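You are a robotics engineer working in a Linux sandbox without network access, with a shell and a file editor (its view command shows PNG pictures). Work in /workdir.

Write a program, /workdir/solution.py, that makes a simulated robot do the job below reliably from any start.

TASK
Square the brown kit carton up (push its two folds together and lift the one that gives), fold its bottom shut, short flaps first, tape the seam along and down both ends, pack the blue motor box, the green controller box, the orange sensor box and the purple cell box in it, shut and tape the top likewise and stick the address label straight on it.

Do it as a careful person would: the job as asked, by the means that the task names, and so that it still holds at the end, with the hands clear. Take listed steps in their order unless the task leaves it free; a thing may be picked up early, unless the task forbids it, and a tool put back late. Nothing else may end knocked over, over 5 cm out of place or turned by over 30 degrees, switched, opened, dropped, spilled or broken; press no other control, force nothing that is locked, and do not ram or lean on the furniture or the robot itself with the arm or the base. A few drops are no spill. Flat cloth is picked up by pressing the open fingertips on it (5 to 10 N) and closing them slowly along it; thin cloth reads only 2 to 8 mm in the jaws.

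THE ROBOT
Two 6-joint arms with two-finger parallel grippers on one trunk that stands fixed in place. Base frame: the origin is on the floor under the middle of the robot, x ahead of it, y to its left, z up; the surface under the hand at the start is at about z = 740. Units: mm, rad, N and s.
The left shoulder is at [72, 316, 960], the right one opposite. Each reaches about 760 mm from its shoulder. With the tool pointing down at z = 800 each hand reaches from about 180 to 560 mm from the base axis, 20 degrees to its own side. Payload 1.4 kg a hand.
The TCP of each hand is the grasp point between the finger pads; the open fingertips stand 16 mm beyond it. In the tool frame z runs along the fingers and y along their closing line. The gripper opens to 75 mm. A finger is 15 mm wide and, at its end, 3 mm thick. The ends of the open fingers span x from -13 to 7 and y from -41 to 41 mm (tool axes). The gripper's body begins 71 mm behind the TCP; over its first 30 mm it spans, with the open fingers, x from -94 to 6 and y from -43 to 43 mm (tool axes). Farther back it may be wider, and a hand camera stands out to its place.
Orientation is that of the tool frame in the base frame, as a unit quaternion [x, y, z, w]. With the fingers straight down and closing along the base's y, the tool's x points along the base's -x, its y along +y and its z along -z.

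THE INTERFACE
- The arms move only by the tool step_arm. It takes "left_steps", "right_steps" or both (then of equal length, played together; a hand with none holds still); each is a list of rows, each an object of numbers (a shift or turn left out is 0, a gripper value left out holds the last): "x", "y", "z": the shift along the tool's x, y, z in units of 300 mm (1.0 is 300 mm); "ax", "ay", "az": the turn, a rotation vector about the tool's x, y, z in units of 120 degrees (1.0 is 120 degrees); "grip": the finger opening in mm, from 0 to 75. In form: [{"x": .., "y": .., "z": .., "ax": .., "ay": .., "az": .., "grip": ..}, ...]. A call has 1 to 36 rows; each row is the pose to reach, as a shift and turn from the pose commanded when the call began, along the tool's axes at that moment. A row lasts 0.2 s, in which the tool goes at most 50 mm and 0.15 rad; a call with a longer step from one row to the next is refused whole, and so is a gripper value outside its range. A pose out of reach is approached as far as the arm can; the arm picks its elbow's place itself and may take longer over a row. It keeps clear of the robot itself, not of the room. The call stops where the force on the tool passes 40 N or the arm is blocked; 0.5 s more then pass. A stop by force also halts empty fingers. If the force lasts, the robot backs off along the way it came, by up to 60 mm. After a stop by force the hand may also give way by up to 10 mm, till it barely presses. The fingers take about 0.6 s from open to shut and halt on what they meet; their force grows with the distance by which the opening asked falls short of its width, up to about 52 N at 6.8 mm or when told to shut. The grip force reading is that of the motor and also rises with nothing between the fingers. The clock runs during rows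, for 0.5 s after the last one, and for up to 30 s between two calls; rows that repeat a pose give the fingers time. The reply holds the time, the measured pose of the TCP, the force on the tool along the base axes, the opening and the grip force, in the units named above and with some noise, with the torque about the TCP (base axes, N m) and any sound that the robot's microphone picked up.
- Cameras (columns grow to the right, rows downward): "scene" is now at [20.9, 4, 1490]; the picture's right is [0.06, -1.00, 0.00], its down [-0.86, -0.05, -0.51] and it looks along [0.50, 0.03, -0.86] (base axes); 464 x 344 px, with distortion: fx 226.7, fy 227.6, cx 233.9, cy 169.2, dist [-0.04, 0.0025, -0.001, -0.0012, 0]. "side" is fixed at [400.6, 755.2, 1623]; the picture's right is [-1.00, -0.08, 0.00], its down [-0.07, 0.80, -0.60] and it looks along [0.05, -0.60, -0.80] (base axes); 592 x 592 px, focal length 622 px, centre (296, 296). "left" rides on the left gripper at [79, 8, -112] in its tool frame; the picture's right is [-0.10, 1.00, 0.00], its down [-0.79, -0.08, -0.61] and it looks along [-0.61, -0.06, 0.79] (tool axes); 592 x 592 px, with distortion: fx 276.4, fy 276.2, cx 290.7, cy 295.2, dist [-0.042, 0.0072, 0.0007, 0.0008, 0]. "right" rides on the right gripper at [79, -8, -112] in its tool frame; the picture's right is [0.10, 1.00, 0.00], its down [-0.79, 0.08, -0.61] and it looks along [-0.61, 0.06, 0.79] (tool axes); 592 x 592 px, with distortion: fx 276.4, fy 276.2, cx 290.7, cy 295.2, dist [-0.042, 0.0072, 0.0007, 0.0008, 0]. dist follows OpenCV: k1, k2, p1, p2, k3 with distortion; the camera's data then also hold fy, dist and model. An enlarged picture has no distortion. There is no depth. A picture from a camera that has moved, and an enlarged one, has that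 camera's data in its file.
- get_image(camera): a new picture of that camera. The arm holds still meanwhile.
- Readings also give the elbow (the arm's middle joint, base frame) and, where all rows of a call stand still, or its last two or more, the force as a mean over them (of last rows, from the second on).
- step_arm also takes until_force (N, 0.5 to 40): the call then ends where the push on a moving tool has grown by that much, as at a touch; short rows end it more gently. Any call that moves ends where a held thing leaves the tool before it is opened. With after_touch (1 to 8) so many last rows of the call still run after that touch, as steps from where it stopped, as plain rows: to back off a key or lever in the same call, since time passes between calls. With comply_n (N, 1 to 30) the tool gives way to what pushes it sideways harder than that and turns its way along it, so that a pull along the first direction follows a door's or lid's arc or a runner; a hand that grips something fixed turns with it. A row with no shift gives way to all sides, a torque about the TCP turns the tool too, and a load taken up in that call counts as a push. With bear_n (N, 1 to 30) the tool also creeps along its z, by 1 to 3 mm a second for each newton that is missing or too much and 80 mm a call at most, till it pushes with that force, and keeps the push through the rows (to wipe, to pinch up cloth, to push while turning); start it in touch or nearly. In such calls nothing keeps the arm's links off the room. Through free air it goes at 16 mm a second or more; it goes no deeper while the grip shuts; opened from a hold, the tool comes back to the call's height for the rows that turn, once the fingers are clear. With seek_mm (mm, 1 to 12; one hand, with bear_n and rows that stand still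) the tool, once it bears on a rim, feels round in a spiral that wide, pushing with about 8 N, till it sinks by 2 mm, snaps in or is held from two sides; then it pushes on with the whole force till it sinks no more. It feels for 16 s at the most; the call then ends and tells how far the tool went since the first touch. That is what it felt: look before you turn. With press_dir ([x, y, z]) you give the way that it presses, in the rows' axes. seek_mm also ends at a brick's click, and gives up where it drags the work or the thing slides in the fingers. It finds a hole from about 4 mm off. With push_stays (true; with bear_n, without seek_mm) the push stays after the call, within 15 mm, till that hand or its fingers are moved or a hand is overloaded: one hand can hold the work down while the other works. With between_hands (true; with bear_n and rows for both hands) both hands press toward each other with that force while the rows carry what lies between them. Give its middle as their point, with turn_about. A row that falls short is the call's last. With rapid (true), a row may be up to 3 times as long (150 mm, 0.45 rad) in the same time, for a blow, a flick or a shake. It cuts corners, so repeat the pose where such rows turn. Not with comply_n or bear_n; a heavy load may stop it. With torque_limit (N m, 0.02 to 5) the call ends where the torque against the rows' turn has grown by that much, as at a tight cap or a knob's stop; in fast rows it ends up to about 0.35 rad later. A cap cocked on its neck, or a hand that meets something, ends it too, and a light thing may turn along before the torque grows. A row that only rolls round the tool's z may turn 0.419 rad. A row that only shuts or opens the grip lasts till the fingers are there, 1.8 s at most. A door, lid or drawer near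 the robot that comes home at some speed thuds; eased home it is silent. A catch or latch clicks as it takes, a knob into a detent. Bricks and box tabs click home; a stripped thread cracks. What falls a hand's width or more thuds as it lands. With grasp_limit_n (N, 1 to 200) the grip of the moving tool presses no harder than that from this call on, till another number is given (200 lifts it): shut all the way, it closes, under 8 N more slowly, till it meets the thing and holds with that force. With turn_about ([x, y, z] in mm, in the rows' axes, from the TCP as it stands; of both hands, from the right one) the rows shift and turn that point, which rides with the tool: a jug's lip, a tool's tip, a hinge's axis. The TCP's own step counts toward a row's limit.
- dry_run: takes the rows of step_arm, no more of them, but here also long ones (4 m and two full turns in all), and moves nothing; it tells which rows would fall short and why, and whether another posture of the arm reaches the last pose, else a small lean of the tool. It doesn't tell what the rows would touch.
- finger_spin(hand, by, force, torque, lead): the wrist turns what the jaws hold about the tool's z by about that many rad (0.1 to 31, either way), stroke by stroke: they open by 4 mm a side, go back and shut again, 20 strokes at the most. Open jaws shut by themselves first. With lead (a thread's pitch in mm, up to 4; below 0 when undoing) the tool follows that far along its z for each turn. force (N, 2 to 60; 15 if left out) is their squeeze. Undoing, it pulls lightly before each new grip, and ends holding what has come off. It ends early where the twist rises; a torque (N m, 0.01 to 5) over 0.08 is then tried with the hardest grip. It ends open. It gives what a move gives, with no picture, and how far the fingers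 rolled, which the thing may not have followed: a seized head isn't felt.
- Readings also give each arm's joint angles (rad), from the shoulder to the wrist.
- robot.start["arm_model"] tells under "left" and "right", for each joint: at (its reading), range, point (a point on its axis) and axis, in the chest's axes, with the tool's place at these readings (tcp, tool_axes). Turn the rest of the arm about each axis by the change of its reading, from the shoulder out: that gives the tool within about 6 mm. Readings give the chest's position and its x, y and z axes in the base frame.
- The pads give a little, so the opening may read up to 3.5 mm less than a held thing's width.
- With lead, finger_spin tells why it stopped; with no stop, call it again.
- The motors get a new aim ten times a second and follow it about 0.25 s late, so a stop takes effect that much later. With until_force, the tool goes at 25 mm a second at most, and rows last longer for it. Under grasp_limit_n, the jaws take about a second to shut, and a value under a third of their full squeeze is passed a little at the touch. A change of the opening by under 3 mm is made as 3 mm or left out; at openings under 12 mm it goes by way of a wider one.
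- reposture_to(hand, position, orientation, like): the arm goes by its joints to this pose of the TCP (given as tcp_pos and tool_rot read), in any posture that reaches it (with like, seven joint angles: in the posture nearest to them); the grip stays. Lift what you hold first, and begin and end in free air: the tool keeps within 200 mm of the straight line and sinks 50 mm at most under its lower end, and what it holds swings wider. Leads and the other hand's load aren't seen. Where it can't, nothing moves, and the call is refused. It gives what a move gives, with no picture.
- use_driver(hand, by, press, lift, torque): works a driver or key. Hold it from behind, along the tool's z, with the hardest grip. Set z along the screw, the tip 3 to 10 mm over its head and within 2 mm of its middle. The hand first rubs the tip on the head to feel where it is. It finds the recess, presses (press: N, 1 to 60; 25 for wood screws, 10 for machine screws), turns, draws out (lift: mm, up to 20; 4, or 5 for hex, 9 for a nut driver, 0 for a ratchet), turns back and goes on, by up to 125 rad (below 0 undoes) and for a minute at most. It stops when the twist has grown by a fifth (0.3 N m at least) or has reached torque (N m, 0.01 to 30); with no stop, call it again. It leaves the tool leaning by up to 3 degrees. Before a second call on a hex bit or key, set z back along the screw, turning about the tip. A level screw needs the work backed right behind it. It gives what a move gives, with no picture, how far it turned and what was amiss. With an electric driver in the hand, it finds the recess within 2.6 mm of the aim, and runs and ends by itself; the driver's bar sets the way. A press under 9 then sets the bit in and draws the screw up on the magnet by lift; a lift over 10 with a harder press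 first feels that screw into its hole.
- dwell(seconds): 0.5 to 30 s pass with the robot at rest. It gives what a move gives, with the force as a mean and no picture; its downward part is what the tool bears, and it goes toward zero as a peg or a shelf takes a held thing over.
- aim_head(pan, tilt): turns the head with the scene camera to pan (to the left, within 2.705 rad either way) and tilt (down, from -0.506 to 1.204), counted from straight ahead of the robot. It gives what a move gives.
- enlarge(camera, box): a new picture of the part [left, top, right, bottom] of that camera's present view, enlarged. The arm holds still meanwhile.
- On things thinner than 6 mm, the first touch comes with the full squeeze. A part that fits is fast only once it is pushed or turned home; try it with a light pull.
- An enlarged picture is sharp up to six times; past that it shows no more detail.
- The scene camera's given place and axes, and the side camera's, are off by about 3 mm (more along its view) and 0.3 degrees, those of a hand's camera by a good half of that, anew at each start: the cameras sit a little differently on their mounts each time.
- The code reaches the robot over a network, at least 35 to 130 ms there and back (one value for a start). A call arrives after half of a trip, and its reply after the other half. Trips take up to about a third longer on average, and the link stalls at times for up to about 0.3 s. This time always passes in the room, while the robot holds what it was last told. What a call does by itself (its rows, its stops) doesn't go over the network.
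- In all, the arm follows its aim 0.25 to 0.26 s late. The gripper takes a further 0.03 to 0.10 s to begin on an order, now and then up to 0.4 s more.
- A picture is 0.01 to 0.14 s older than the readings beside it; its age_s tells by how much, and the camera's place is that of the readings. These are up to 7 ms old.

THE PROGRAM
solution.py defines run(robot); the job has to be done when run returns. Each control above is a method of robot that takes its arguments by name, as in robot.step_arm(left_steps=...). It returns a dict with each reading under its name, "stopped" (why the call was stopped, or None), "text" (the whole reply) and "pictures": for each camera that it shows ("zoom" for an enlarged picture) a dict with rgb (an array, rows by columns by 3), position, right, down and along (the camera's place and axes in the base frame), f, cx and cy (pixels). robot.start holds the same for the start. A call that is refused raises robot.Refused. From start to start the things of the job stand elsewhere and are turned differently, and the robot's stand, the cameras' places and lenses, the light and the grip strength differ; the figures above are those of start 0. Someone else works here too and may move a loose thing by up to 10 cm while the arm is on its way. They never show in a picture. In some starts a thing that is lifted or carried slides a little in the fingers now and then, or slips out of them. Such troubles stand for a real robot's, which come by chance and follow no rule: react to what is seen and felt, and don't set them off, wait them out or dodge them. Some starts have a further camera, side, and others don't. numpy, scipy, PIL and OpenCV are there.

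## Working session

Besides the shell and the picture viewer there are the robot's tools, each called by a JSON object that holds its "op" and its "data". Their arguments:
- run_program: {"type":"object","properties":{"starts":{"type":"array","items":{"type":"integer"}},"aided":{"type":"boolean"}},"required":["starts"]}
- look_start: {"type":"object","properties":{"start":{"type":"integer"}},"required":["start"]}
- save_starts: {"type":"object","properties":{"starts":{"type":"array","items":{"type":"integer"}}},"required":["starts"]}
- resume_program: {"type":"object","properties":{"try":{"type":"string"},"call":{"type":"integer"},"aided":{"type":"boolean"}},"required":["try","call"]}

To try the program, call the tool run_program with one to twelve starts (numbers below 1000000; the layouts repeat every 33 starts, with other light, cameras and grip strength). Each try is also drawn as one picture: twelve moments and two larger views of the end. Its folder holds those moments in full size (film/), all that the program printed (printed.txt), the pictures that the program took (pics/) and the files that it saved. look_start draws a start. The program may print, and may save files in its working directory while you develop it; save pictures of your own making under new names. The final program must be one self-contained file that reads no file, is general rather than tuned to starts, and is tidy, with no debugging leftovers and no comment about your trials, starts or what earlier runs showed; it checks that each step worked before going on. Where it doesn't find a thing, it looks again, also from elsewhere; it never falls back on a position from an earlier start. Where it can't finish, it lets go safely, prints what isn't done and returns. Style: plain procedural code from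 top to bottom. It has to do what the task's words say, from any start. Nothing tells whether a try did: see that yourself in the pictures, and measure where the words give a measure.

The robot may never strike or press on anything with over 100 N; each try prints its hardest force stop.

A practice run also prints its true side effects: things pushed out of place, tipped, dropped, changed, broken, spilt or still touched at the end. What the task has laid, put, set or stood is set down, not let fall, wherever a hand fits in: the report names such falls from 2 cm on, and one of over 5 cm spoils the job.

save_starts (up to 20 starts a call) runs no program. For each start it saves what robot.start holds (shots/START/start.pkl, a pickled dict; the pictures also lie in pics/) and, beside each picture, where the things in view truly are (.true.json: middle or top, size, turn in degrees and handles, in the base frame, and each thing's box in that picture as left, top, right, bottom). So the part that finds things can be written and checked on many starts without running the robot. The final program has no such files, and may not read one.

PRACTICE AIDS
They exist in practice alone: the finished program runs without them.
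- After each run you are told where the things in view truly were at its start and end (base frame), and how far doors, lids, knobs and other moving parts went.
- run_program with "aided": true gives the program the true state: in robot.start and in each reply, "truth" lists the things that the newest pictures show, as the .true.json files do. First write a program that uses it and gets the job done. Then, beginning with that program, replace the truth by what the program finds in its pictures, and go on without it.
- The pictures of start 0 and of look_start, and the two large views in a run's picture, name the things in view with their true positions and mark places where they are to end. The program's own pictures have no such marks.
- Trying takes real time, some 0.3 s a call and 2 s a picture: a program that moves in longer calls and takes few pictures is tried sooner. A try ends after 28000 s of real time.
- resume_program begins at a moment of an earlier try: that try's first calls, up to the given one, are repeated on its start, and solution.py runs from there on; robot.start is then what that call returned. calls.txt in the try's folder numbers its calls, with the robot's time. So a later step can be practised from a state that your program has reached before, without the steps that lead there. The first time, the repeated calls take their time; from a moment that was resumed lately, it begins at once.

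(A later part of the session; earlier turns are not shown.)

View /workdir/v/a.png

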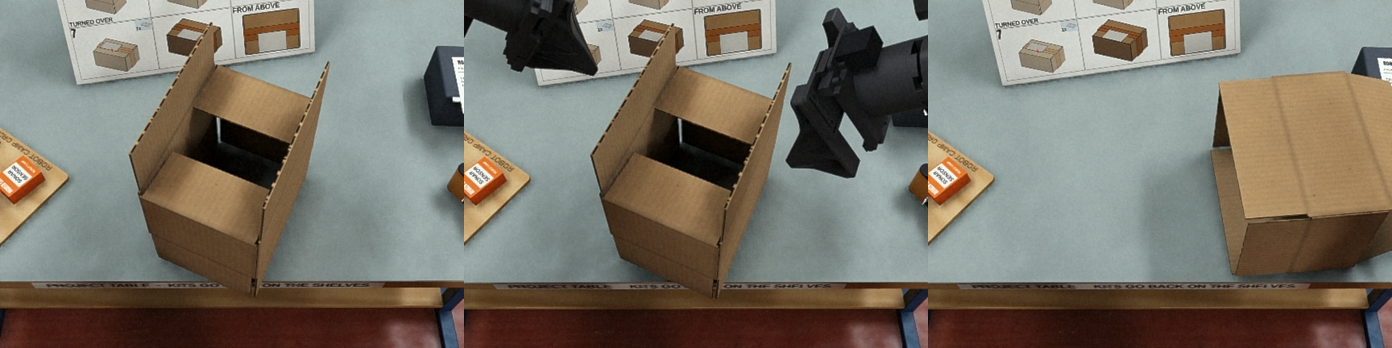

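```bash
cd /workdir && sed -n '/mark step2/,/mark step3/p' runs/093_start234/out.txt | grep -vE "^\[[0-9]+\] [0-9]+ [0-9.]+ \{" | cut -c1-210 | head -90
```

```text
== mark step2 call 123 t 182.6
[125] stayed [-0.1 -0.1  0.   0. ] 83/115
[137] deep carton ([365.0, -2.0, 866.0], -87.0, 90) bw=92.1 fbf=8.5 lbf=131.9 ltf=1.4 lw=87.9 rbf=129.7 rw=87.9
[141] SEEN bottom up [444.8  -0.4 -86.4  87.8] share 0.85 
[142] short carton ([365.0, -2.0, 866.0], -87.0, 90) 
== mark short-1 call 142 t 219.1
bring [444.8  -0.4 -86.4  87.8] [430.    0.  -22.   87.8] 25.0
slide [444.8  -0.4 -86.4  87.8] [430.    0.  -22.   87.8] left [-1, -1, 40] 25.0
[144] stayed [ 0.1  1.  -0.   0.2] 80/89
[146] pinched l tip [365.4  42.8 960.9] off [ 0.2  0.6 -0.7] roff [ 0.3 -0.1 -0.1] F [-1.   1.1  0.2] w 3.0 m 0.76 
[148] slid l tip [356.9 -55.4 962. ] off [-2.8  5.6  0.4] roff [ 0.9 -0.  -0.4] F [-1.6  3.2 -0.5] w 3.0 m 0.74 
[152] SEEN bottom up [430.1   2.9 -20.9  87.7] share 0.92 
[154] stayed [ 0.  -0.2 -0.1  0.1] 103/112
[174] both l tip [466.4  82.1 915. ] off [0. 0. 0.] roff [0. 0. 0.] F [ 0.5  1.2 -0.3] w 0.0 m 0.92 stopped in row 2 (left hand): the force on the tool passed its limit a
[174] both r tip [377.  -55.1 916.4] off [0. 0. 0.] roff [0. 0. 0.] F [-1.2 -2.3  1.3] w 69.9 m 1.05 stopped in row 2 (left hand): the force on the tool passed its limit a
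tip 2.783082132457092 92.50308777984648 -9.373569500891449
[180] SEEN bottom up [431.7   7.3 -21.2  88.1] share 0.68 
bring [431.7   7.3 -21.2  88.1] [410.    0.  -90.   88.1] 25.0
slide [431.7   7.3 -21.2  88.1] [410.    0.  -90.   88.1] left [-1, -1, 40] 25.0
[182] stayed [ 0.2 -0.2 -0.1  0. ] 30/30
[185] pinched l tip [359.6 -46.1 958.2] off [-0.8 -0.6  0.2] roff [-0.2 -0.1 -0. ] F [ 0.2  0.4 -0.1] w 3.0 m 0.82 
[186] slid l tip [333.3  47.2 959.3] off [ 0.  -0.2 -2.3] roff [ 0.1 -0.   0.5] F [-1.6  1.1 -0.9] w 3.0 m 0.75 
[190] SEEN bottom up [407.7  -2.3 -89.2  88.6] share 0.72 
[192] stayed [-0.1  0.1 -0.   0.1] 90/125
[204] deep carton ([327.0, -2.0, 866.0], -90.0, 90) bbf=7.5 bw=90.9 lbf=152.2 ltf=1.4 lw=89.1 rbf=151.8 rw=89.1
[208] SEEN bottom up [407.7  -2.3 -89.3  88.8] share 0.72 
[209] short carton ([327.0, -2.0, 866.0], -90.0, 90) 
== mark short-1 call 209 t 333.8
bring [407.7  -2.3 -89.3  88.8] [430.    0.  -22.   88.8] 25.0
slide [407.7  -2.3 -89.3  88.8] [430.    0.  -22.   88.8] left [-1, -1, 40] 25.0
[211] stayed [-0.1  0.5 -0.1  0.1] 68/84
[213] pinched l tip [329.6  42.3 961. ] off [-0.8 -1.8 -0.6] roff [ 0.1 -0.2 -0.1] F [0.5 0.3 1.3] w 3.0 m 0.77 
[215] slid l tip [357.6 -53.2 962.4] off [-2.2  2.9  1.4] roff [ 0.3  0.3 -0.3] F [-3.7  6.2  0. ] w 3.0 m 0.76 
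[219] SEEN bottom up [428.5  -0.8 -22.3  87.8] share 0.59 
[222] SEEN bottom up [427.2  -2.5 -21.6  88.6] share 0.75 
[224] stayed [ 1.4  1.  -0.9 -0.3] 67/112
[226] SEEN bottom up [428.7  -1.2 -22.5  87.7] share 0.63 
[228] stayed [-0.1 -0.  -0.2 -0.1] 65/112
[230] SEEN bottom up [428.7  -1.2 -22.4  87.4] share 0.62 
[232] stayed [-0.1  0.1 -0.2  0. ] 65/112
[234] SEEN bottom up [428.7  -1.  -22.5  87.3] share 0.62 
[236] stayed [-0.1 -0.1 -0.1  0. ] 67/114
[238] SEEN bottom up [428.7  -1.2 -22.5  87.3] share 0.62 
[248] both l tip [371.5  -4.8 928. ] off [ 51.4 -50.6 104.3] roff [-17.5 -18.9  -6. ] F [-0.2 -1.2 18.9] w 0.0 m 0.71 
[248] both r tip [455.6 -37.5 929.4] off [39.5 31.5 65.9] roff [  9.3 -12.7   2. ] F [-1.5  0.6 10.6] w 69.9 m 1.02 
tip -53.088578757165486 -22.47286282491335 1.5903048375940898
== mark long-1 call 249 t 407.8
[252] SEEN gun [ 280.4 -449.1   60.8] ([275.0, -455.0, 769.0], 60.0, 0)
[254] at gun r tip [ 268.8 -504.9  748. ] off [ 1.8 -1.2  2.3] roff [-0.2 -0.3 -0.1] F [0.1 0.1 2.5] w 49.9 m 0.94 
[255] gripped r tip [ 268.7 -504.6  747.8] off [ 1.7 -0.8  2.1] roff [-0.2 -0.3 -0.1] F [ 0.5 -0.2  0.5] w 21.9 m 0.94 
in hand [ 0.5  2.2 -3. ] 0.9796761637686446
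in hand [ 0.6  2.9 -2.9] 0.9682820616118527
in hand [ 2.3  5.7 -4.6] 0.9550399462575923
in hand [ 2.3  5.7 -5.8] 0.9539956751641254
[263] [-139.5  -58.     3.     0.     0. ] at [-141.    -0.5  -58.2] lean 3 roll -0 trim [0. 0. 0.] F [-6.5 -3.8 -3.4] L [53.7 24.9  1.3] apart 169 []
[264] [-125.5  -58.     3.     6.     0. ] at [-125.9   -0.7  -56.4] lean 3 roll -0 trim [0.  0.1 0.1] F [-6.8  0.3 -4.6] L [39.9 18.7  2.8] apart 149 []
[265] [-125.5  -18.     3.     6.     0.8] at [-113.3    4.9  -26.4] lean -0 roll 1 trim [0.  0.1 0.1] F [-8.  -1.  -5.8] L [39.9 18.5  2.5] apart 136 []
[266] [-139.5  -58.     3.     0.     0. ] at [-142.2   -1.5  -54.9] lean 3 roll -0 trim [ 0.  -0.   0.7] F [-6.6 -3.2 -3. ] L [49.6 22.6  1.5] apart 167 []
[267] [-125.5  -58.     3.     7.     0. ] at [-98.9   6.5 -59.5] lean -2 roll 1 trim [ 0.  -0.1  0.4] F [-3.1  2.3 -5.3] L [32.5 14.4  2.7] apart 119 []
[268] [-125.5  -18.     3.     7.     0.8] at [-99.9   4.4 -24.3] lean -2 roll 1 trim [ 0.  -0.1  0.4] F [-3.8  2.  -7. ] L [32.3 14.2  2.7] apart 116 []
[269] [-139.5  -58.     3.     0.     0. ] at [-142.9   -4.5  -50. ] lean 4 roll -1 trim [ 0.  -0.3  0.9] F [-6.4 -3.4 -2.4] L [47.1 22.1  1.7] apart 166 []
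[270] [-139.5  -58.     3.     0.     0. ] at [-141.2   -3.6  -52.2] lean 3 roll -1 trim [ 0.  -0.2  0.2] F [-3.2 -2.4 -2.3] L [47.1 22.   1.8] apart 165 []
[271] [-125.5  -58.     3.     8.     0. ] at [-99.4   2.5 -61.9] lean -2 roll 1 trim [ 0.  -0.1 -0.2] F [-6.3 -0.4 -3.7] L [37.7 18.2  2.6] apart 126 []
[272] [-125.5  -18.     3.     8.     0.8] at [-100.5    5.6  -29.3] lean -2 roll 2 trim [ 0.  -0.1 -0.2] F [-5.4  1.3 -7. ] L [37.  18.2  2.6] apart 122 []
[273] [-125.5  -18.     3.     8.     0.8] at [-99.8   5.  -25.2] lean -2 roll 1 trim [ 0.  -0.1  0.8] F [-11.1  -2.   -4.3] L [37.  18.2  2.6] apart 121 []
[274] [-155.5  -20.     3.     0.     0. ] at [-158.8   -6.5   -3. ] lean 5 roll -1 trim [ 0.  -0.4  1.3] F [ 1.4  0.7 -4.7] L [44.7 20.7  1.5] apart 183 []
in hand [ 2.5  5.5 -4.9] 0.945403631802263
[282] laid r tip [ 269.7 -504.2  750. ] off [ 2.  -0.8  4.3] roff [-0.2 -0.5  0.3] F [-0.5  0.2 -3.6] w 21.9 m 0.94 
[287] SEEN bottom up [404.6  32.6 -27.8  87.5] share 0.90 
[289] stayed [-0.5  0.  -0.1  0. ] 99/111
[299] both l tip [352.5  34.4 929.5] off [ 26.  -28.8  67.9] roff [-11.8 -11.1  -4.6] F [-0.2 -1.8 14.1] w 0.0 m 0.57 
[299] both r tip [429.6  -7.4 929.7] off [30.8 25.4 53.3] roff [ 7.3 -9.4  1. ] F [-1.3  0.3  7.2] w 69.7 m 1.03 
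tip -48.368217682170524 -19.959510936293714 3.04325481286628
== mark long-1 call 300 t 486.0
[303] SEEN gun [ 280.5 -448.8   62.8] ([275.0, -454.0, 769.0], 61.0, 0)
[305] at gun r tip [ 271.3 -505.2  747.6] off [ 1.4 -1.1  1.6] roff [ 0.  -0.3 -0.2] F [-0.3 -0.3  1.3] w 49.9 m 0.95 
[306] gripped r tip [ 270.7 -505.8  747.6] off [ 0.8 -1.7  1.6] roff [-0.2 -0.1 -0.3] F [ 0.8 -1.3  1.5] w 21.9 m 0.95 
in hand [ 1.2  1.3 -4.3] 0.9915773340025814
in hand [ 1.2  2.  -3.8] 0.9861397361912614
in hand [ 2.9  4.6 -5. ] 0.9830827026332827
in hand [ 2.9  4.6 -5.4] 0.9821808664964551
[314] [-139.5  -58.     3.     0.     0. ] at [-139.6   -0.4  -58.7] lean 3 roll -0 trim [0. 0. 0.] F [-3.2 -3.  -3.7] L [52.  22.7  0.9] apart 166 []
[315] [-125.5  -58.     3.     6.     0. ] at [-125.6    1.2  -56.4] lean 3 roll -0 trim [0.  0.2 0.2] F [-8.8 -1.9 -2.7] L [38.4 17.5  1.6] apart 148 []
[316] [-125.5  -18.     3.     6.     0.8] at [-125.     5.1  -22.4] lean 2 roll 1 trim [0.  0.2 0.2] F [-6.1  1.2 -7.3] L [38.3 17.4  1.6] apart 145 ['heard: rip']
[317] [-99.5  20.   10.    0.8   0. ] at [-87.1  -3.4  20.4] lean 8 roll -0 trim [ 0.  -0.3  0.2] F [-2.3 -3.4 -2.7] L [50.2 22.2  1.5] apart 110 []
[318] [-99.5  20.   10.    0.8   0. ] at [-94.3  -2.4  21. ] lean 9 roll -0 trim [-0.6  0.2  0.3] F [-2.8 -2.2 -2.7] L [50.2 22.2  1.6] apart 115 []
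[319] [-99.5  12.   10.    0.8  -8. ] at [-91.3   4.4  10.3] lean 9 roll 1 trim [-0.8  0.6  0. ] F [-3.2 -3.2  4.4] L [50.5 22.2  1.4] apart 113 ['heard: rip']
[320] [-30.   12.   10.    0.8  -8. ] at [-41.9   2.6  10.9] lean 11 roll 0 trim [-1.1  0.3  0. ] F [-2.3 -2.3  2.1] L [50.6 22.2  1.3] apart 59 ['heard: rip']
[321] [-30.   12.   10.    0.8  -8. ] at [-39.2   1.9  10.6] lean 11 roll 0 trim [-0.5 -0.1  0. ] F [-0.6 -0.3  1.6] L [50.6 22.2  1.4] apart 57 []
[322] mid carton ([363.0, -34.0, 866.0], -28.0, 90) bbf=90.1 bw=92.2 fbf=90.5 lbf=94.2 ltf=1.3 lw=87.8 rbf=92.3
```

```bash
cd /workdir; wc -l src/*.py; cat src/base.py src/clear.py
```

```text
   320 src/base.py
   126 src/cal.py
   171 src/carton.py
    96 src/clear.py
   159 src/dev.py
   128 src/flaps.py
   120 src/label.py
    51 src/main.py
   109 src/pack.py
   239 src/see.py
   203 src/square.py
   274 src/tape.py
   198 src/things.py
   176 src/turn.py
  2370 total
import itertools
import math
import numpy as np
import cv2
from scipy.spatial.transform import Rotation

HANDS = ("left", "right")
SIDE = {"left": 1.0, "right": -1.0}
TABLE = 740.0
X, Y, Z = np.eye(3)
S = {}


class Trouble(Exception):
    """A step that cannot be finished."""


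# ---------------------------------------------------------------- geometry

def vec(*a):
    return np.array(a, float)


def unit(v):
    v = np.asarray(v, float)
    return v / np.linalg.norm(v)


def spin(w):
    """The rotation by a rotation vector in rad."""
    return cv2.Rodrigues(np.asarray(w, float))[0]


def rot(axis, deg):
    return spin(unit(axis) * math.radians(deg))


def rotvec(R):
    return Rotation.from_matrix(R).as_rotvec()


def pose(p, R=np.eye(3)):
    T = np.eye(4)
    T[:3, :3] = R
    T[:3, 3] = p
    return T


def inv(T):
    return pose(-T[:3, :3].T @ T[:3, 3], T[:3, :3].T)


def at(T, p):
    return np.asarray(p, float) @ T[:3, :3].T + T[:3, 3]


def nudge(x):
    """A small change of pose from three shifts in mm and three turns in degrees."""
    return pose(x[:3], spin(np.radians(x[3:6])))


def shifted(T, d):
    return pose(T[:3, 3] + np.asarray(d, float), T[:3, :3])


def turned(T, point, axis, deg):
    R = rot(axis, deg)
    return pose(point + R @ (T[:3, 3] - point), R @ T[:3, :3])


def tool_axes(z, x):
    """Tool orientation with the fingers along z and the hand camera toward x."""
    z = unit(z)
    y = unit(np.cross(z, x))
    return np.column_stack([np.cross(y, z), y, z])


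def blend(A, B, t):
    w = rotvec(A[:3, :3].T @ B[:3, :3])
    return pose(A[:3, 3] + t * (B[:3, 3] - A[:3, 3]), A[:3, :3] @ spin(w * t))


def gap(A, B):
    return np.linalg.norm(A[:3, 3] - B[:3, 3]), np.linalg.norm(rotvec(A[:3, :3].T @ B[:3, :3]))


# ---------------------------------------------------------------- kinematics

LOW = vec(-2.583, -1.536, 0.035, -1.536, 0.035, -2.059)
HIGH = vec(3.019, 2.059, 3.054, 1.536, 3.107, 2.059)
WRIST = vec(-44.0, 0.0, -166.3)
UPPER, FORE, FORE_BEND, NECK = 264.0, math.hypot(60, 245), math.atan2(60, 245), 74.0
TIP = vec(-3.0, 0.0, 16.0)
STIFF = vec(80, 80, 80, 10, 11, 10)
FLEX = np.radians([0.06, 0.06, 0.06, 0.5, 0.5, 0.5])
WIND_UP, WIND_UP_PER_N = 34.0, 5.0
STAND = [(pose([-30, 0, 1100]), vec(32, 32, 400), 32), (pose([0, 0, 870]), vec(150, 420, 20))]


def chain(hand, q):
    """Points and axes of the six joints, and the tool pose, for joint angles q."""
    s = SIDE[hand]
    points = np.array([[60, 0, 919], [80, 0, 960], [80, 0, 1224], [20, 0, 1469], [20, 0, 1543], [20, 0, 1543.0]])
    points[:, 1] = 300 * s
    axes = np.array([-s * Z, Y, Y, Y, -s * X, Y])
    T = pose([64, 133.7 * s, 1543], np.column_stack([X, s * Z, -s * Y]))
    for i in range(5, -1, -1):
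        R = spin(axes[i] * q[i])
        points[i + 1:] = (points[i + 1:] - points[i]) @ R.T + points[i]
        axes[i + 1:] = axes[i + 1:] @ R.T
        T = pose(R @ (T[:3, 3] - points[i]) + points[i], R @ T[:3, :3])
    return points, axes, T


def joints_for(hand, T):
    """Joint angles for a tool pose and their least distance from a limit in rad (below 0: out of reach)."""
    s = SIDE[hand]
    w = at(T, WRIST) - vec(60, 300 * s, 960)
    swing = math.atan2(w[1], w[0])
    c, n = math.cos(swing), math.sin(swing)
    R = np.array([[c, n, 0], [-n, c, 0], [0, 0, 1]]) @ T[:3, :3]
    z = R[:, 2]
    q5 = math.acos(max(-1, min(1, -s * z[1])))
    pitch = math.atan2(z[0], z[2])
    if pitch < -1.0:
        pitch += 2 * math.pi
    out = math.hypot(w[0], w[1]) - 20 - NECK * math.sin(pitch)
    up = w[2] - NECK * math.cos(pitch)
    d = math.hypot(out, up)
    bend = math.acos(max(-1, min(1, (d * d - UPPER ** 2 - FORE ** 2) / (2 * UPPER * FORE))))
    q2 = math.atan2(out, up) - math.atan2(FORE * math.sin(bend), UPPER + FORE * math.cos(bend))
    q3 = bend + FORE_BEND
    ref = vec(math.cos(pitch), 0, -math.sin(pitch))
    q6 = math.atan2(-s * np.cross(ref, R[:, 0]) @ z, ref @ R[:, 0])
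    q = vec(-s * swing, q2, q3, pitch - q2 - q3, q5, q6)
    margin = min((q - LOW).min(), (HIGH - q).min(), (UPPER + FORE - d) / 150)
    return q, margin


def weight_torque(hand, q):
    """What the arm's own weight does to each joint, in N m."""
    points, axes, T = chain(hand, q)
    centres = np.vstack([points[1], (points[1:4] + points[2:5]) / 2, points[4], at(T, [-27, 0, -101])])
    weights = vec(0, 13.7, 9.8, 4.4, 3.9, 7.2)
    total = np.cumsum(weights[::-1])[::-1]
    levers = np.cumsum((centres * weights[:, None])[::-1], 0)[::-1] - total[:, None] * points
    return (axes[:, 1] * levers[:, 0] - axes[:, 0] * levers[:, 1]) / 1000


def true_pose(hand, q, error=None):
    """Where the tool truly is at motor angles q; error holds the joints' zero errors and the arm's base error."""
    error = S["error"][hand] if error is None else error
    base = pose([60, 300 * SIDE[hand], 920])
    T = chain(hand, q + np.radians(error[:6]) + FLEX * weight_torque(hand, q))[2]
    return base @ nudge(error[6:12]) @ inv(base) @ T


def motor_joints(hand, T):
    """Motor angles that put the tool truly at T, and their least distance from a limit."""
    error = S["error"][hand]
    base = pose([60, 300 * SIDE[hand], 920])
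    q, margin = joints_for(hand, base @ inv(nudge(error[6:12])) @ inv(base) @ T)
    q = q - np.radians(error[:6]) - FLEX * weight_torque(hand, q)
    straight = 1 - math.cos(max(0.0, q[2] - FORE_BEND) / 2)
    return q, min(margin, (q - LOW).min(), (HIGH - q).min(), straight * 3.4)


def reach_margin(hand, poses):
    return min(motor_joints(hand, T)[1] for T in poses)


def tip_pose(point, R, tip=TIP):
    return pose(np.asarray(point, float) - R @ tip, R)


def give(hand, q, push, point):
    """How far each joint has to be wound up for the tool to exert push (N) at one of its points."""
    points, axes, T = chain(hand, q)
    return (axes * np.cross(at(T, point) - points, np.asarray(push, float))).sum(1) / 1000 * (1 / STIFF + FLEX)


def pressing(hand, T, push, point=TIP, most=175.0):
    """The pose to command so that the soft arm rests at T while it exerts push (N) at a point of the tool,
    or as much of it as the arm allows without taking itself for blocked."""
    q = motor_joints(hand, T)[0]
    wound = give(hand, q, push, point)
    aim = true_pose(hand, q + wound)
    far = np.linalg.norm(aim[:3, 3] - T[:3, 3]) + 1e-6
    share = min(most / far, WIND_UP / max(WIND_UP, far - WIND_UP_PER_N * np.linalg.norm(push)))
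    return aim if share >= 1 else true_pose(hand, q + wound * share)


def command_for(hand, T):
    """The pose to send for the tool to come to T, making up for the weight of what the hand holds."""
    q, margin = motor_joints(hand, T)
    if margin < -0.08:
        raise Trouble(f"the {hand} hand can't reach {T[:3, 3].round()}")
    if margin < 0: print('beyond reach',hand,T[:3,3],np.degrees(q))
    if hand in S["load"]:
        weight, point = S["load"][hand]
        q = q + give(hand, q, weight * Z, point)
    return chain(hand, np.clip(q, np.maximum(LOW + 0.005, (-9, -9, FORE_BEND + 0.15, -9, -9, -9)), HIGH - 0.005))[2]


# ---------------------------------------------------------------- moving

def begin(robot):
    S["robot"] = robot
    S["reply"] = robot.start
    S["error"] = {h: np.zeros(12) for h in HANDS}
    S["load"], S["held"], S["taken at"], S["places"], S["flaps"] = {}, {}, {}, {}, {}
    S["heard"], S["stopped"] = "", set()
    S["things"] = {"table": [(pose([600, 0, TABLE - 50]), vec(450, 900, 50))], "stand": STAND}
    S["sent"] = {h: read_pose(h) for h in HANDS}
    S["aim"] = {h: where(h) for h in HANDS}


def read_pose(hand):
    r = S["reply"]
    return pose(r[hand + "_tcp_pos"], Rotation.from_quat(r[hand + "_tool_rot"]).as_matrix())


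def under_load(hand, q):
    """Motor angles q with the give of the links under what the hand is pressing on."""
    return q - FLEX * STIFF * (joints_for(hand, S["sent"][hand])[0] - q)


def where(hand):
    return true_pose(hand, under_load(hand, joints_for(hand, read_pose(hand))[0]))


def force(hand):
    return np.array(S["reply"][hand + "_wrist_force"], float)


def width(hand):
    return S["reply"][hand + "_width"]


def call(name, **args):
    r = getattr(S["robot"], name)(**args)
    if "left_tcp_pos" in r:
        S["reply"] = r
    S["heard"] += "".join(line for line in r["text"].split("\n") if line.startswith("heard"))
    return r


def row_for(start, T, grip):
    D = inv(start) @ T
    row = dict(zip(("x", "y", "z"), map(float, D[:3, 3] / 300)))
    row.update(zip(("ax", "ay", "az"), map(float, rotvec(D[:3, :3]) / math.radians(120))))
    if grip is not None:
        row["grip"] = float(grip)
    return row


def move(paths, speed=200.0, turn=0.68, grips=None, hold=0, **options):
    """Takes the hands through their lists of poses together; tells why it stopped early, or None."""
    paths = {h: ([p] if isinstance(p, np.ndarray) and p.ndim == 2 else list(p)) for h, p in paths.items()}
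    grips = grips or {}
    for h in grips:
        paths.setdefault(h, [S["aim"][h]])
    last = {h: S["aim"][h] for h in paths}
    aims = []
    for k in range(max(len(p) for p in paths.values())):
        goal = {h: p[min(k, len(p) - 1)] for h, p in paths.items()}
        gaps = [gap(last[h], goal[h]) for h in paths]
        n = max(1, math.ceil(max(max(d / speed, a / turn) for d, a in gaps) / 0.2 - 1e-6))
        aims += [{h: blend(last[h], goal[h], (i + 1) / n) for h in paths} for i in range(n)]
        last = goal
    aims += [last] * hold
    rapid = speed > 225 or turn > 0.7
    if rapid:
        options["rapid"] = True
    rows, row_aims, last = [], [], S["sent"]
    for aim in aims:
        row = {h: command_for(h, T) for h, T in aim.items()}
        n = 1 + int(max(max(d / 48, a / 0.145) for d, a in (gap(last[h], row[h]) for h in row)) / (3 if rapid else 1))
        rows += [{h: blend(last[h], row[h], (i + 1) / n) for h in row} for i in range(n)]
        row_aims += [aim] * n
        last = row
    first = 0
    while first < len(rows):
        end = first + 1
        while end < min(len(rows), first + 36) and all(gap(S["sent"][h], T)[1] < 2.0 for h, T in rows[end].items()):
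            end += 1
        steps = {h + "_steps": [row_for(S["sent"][h], row[h], grips.get(h)) for row in rows[first:end]] for h in paths}
        reply = call("step_arm", **steps, **options)
        if reply["stopped"] or "as far as the arm can" in reply["text"]:
            S["stopped"] = set(HANDS)
            for h in paths:
                S["sent"][h] = read_pose(h)
                S["aim"][h] = where(h)
            return reply["stopped"] or "out of reach"
        S["sent"].update(rows[end - 1])
        S["aim"].update(row_aims[end - 1])
        first = end
    return None


def start_afresh(hand):
    """After a stop the commanded pose is known only roughly; an absolute move on the spot makes it known again."""
    r, T = S["reply"], read_pose(hand)
    try:
        call("reposture_to", hand=hand, position=r[hand + "_tcp_pos"], orientation=r[hand + "_tool_rot"], like=r[hand + "_joint angles"])
    except S["robot"].Refused:
        return
    S["sent"][hand] = T
    S["aim"][hand] = where(hand)
    S["stopped"].discard(hand)


def settle(goals, within=1.5, tries=2):
    """Makes up for the joints' friction till the fingertips are at their goals."""
    for _ in range(tries):
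        off = {h: at(T, TIP) - at(where(h), TIP) for h, T in goals.items()}
        paths = {h: shifted(S["aim"][h], d * min(1.0, 8 / np.linalg.norm(d))) for h, d in off.items() if np.linalg.norm(d) > within}
        if not paths:
            return
        move(paths)


# ---------------------------------------------------------------- keeping clear

def hand_balls(opening):
    """Balls (x, y, z, radius in the tool frame) that mark out a hand."""
    balls = []
    for z, back, thick in ((16, -10, 3), (0, -22, 6), (-17, -40, 12), (-32, -60, 20), (-43, -96, 27), (-66, -96, 27)):
        balls += [(x, s * (opening / 2 + thick), z, 0) for s in (-1, 1) for x in np.linspace(back, 6, 1 + math.ceil((6 - back) / 26))]
    balls += [(x, y, -74, 10) for x in (-85, -57, -30, -3) for y in (-34, 0, 34)]
    balls += [(-44, 0, z, 31) for z in (-105, -135, -165, -185)]
    return np.array(balls + [(10, 0, -118, 8), (40, 0, -118, 8), (79, 0, -117, 23)], float)


def arm_balls(hand, T, opening):
    """Balls in the base frame that mark out an arm with its tool at T."""
    points, axes, _ = chain(hand, joints_for(hand, T)[0])
    links = [np.column_stack([np.linspace(points[i], points[i + 1], n), np.full(n, r)]) for i, n, r in ((1, 7, 45), (2, 7, 42), (3, 3, 36))]
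    wrist_motor = [*(points[4] + 58 * SIDE[hand] * axes[4]), 31]
    own = np.vstack([hand_balls(opening), S["held"].get(hand, np.zeros((0, 4)))])
    return np.vstack([np.column_stack([at(T, own[:, :3]), own[:, 3]]), *links, wrist_motor])


def distance(balls, blocks):
    """The least distance from balls to blocks (pose, half size, and the radius of their upright edges)."""
    least = 1000.0
    for T, half, *radius in blocks:
        r = radius[0] if radius else 0.0
        d = np.abs((balls[:, :3] - T[:3, 3]) @ T[:3, :3]) - half + (r, r, 0)
        d = np.column_stack([np.linalg.norm(np.maximum(d[:, :2], 0), axis=1) + np.minimum(d[:, :2].max(1), 0) - r, d[:, 2]])
        least = min(least, (np.linalg.norm(np.maximum(d, 0), axis=1) + np.minimum(d.max(1), 0) - balls[:, 3]).min())
    return least


def between(a, b):
    return (np.linalg.norm(a[:, None, :3] - b[None, :, :3], axis=2) - a[:, 3:] - b[:, 3]).min()


def blocks_but(names):
    return [block for name, blocks in S["things"].items() if name not in names for block in blocks]


def holding(hand, T, balls, weight=0.0, centre=(0, 0, 0)):
    """Notes that a hand carries a thing, which lies at T in the tool's frame."""
    S["held"][hand] = np.column_stack([at(T, balls[:, :3]), balls[:, 3]])
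    S["load"][hand] = weight, at(T, centre)
    S["taken at"][hand] = where(hand)


def room(hand, poses, opening=None, but=()):
    """How near an arm comes to the things on the table, but for some, at these poses."""
    opening = width(hand) if opening is None else opening
    return distance(np.vstack([arm_balls(hand, T, opening) for T in poses]), blocks_but(but))


def route(hand, B, opening):
    """Poses on a way by the joints to B, with the arm raised as far as the things in between need."""
    a, b = motor_joints(hand, S["aim"][hand])[0], motor_joints(hand, B)[0]
    enough = min(25, room(hand, [S["aim"][hand]], opening), room(hand, [B], opening)) - 3
    best = -1000, [B]
    for lifts in sorted(itertools.product((0, 0.15, 0.3, 0.5), repeat=2), key=sum):
        raised = [np.clip(q + lift * vec(0, -0.7, -0.6, 0.5, 0, 0), np.minimum(q, LOW + 0.15), np.maximum(q, HIGH - 0.15))
                  for q, lift in zip((a, b), lifts)]
        stops = [a, *raised, b]
        path = [true_pose(hand, p + (q - p) * t) for p, q in zip(stops, stops[1:])
                for t in np.linspace(0, 1, 1 + math.ceil(np.abs(q - p).max() / 0.11))[1:]][:-1] + [B]
        if reach_margin(hand, path) >= 0:
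            best = max(best, (room(hand, path, opening), path), key=lambda c: c[0])
            if best[0] >= enough:
                break
    if best[0] < enough: print('tight route',hand,best[0],enough)
    return best[1]


def travel(goals, grips=None, **options):
    """A quick move through free air; where the arms would meet on the way, one goes after the other."""
    for h in S["stopped"] & set(goals):
        start_afresh(h)
    opening = {h: max(width(h), (grips or {}).get(h, 0)) for h in HANDS}
    paths = {h: route(h, T, opening[h]) for h, T in goals.items()}
    plans = [[paths]]
    if len(paths) == 2:
        plans += [[{h: paths[h]} for h in order] for order in (HANDS, HANDS[::-1])]

    def apart(plan):
        now, least = dict(S["aim"]), 30.0
        for part in plan:
            for k in range(max(map(len, part.values()))):
                now.update({h: p[min(k, len(p) - 1)] for h, p in part.items()})
                least = min(least, between(*(arm_balls(h, now[h], opening[h]) for h in HANDS)))
        return least

    for part in max(plans, key=apart):
        stop = move(part, speed=380, turn=1.2, grips=grips, **options)
        if stop:
            return stop
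```

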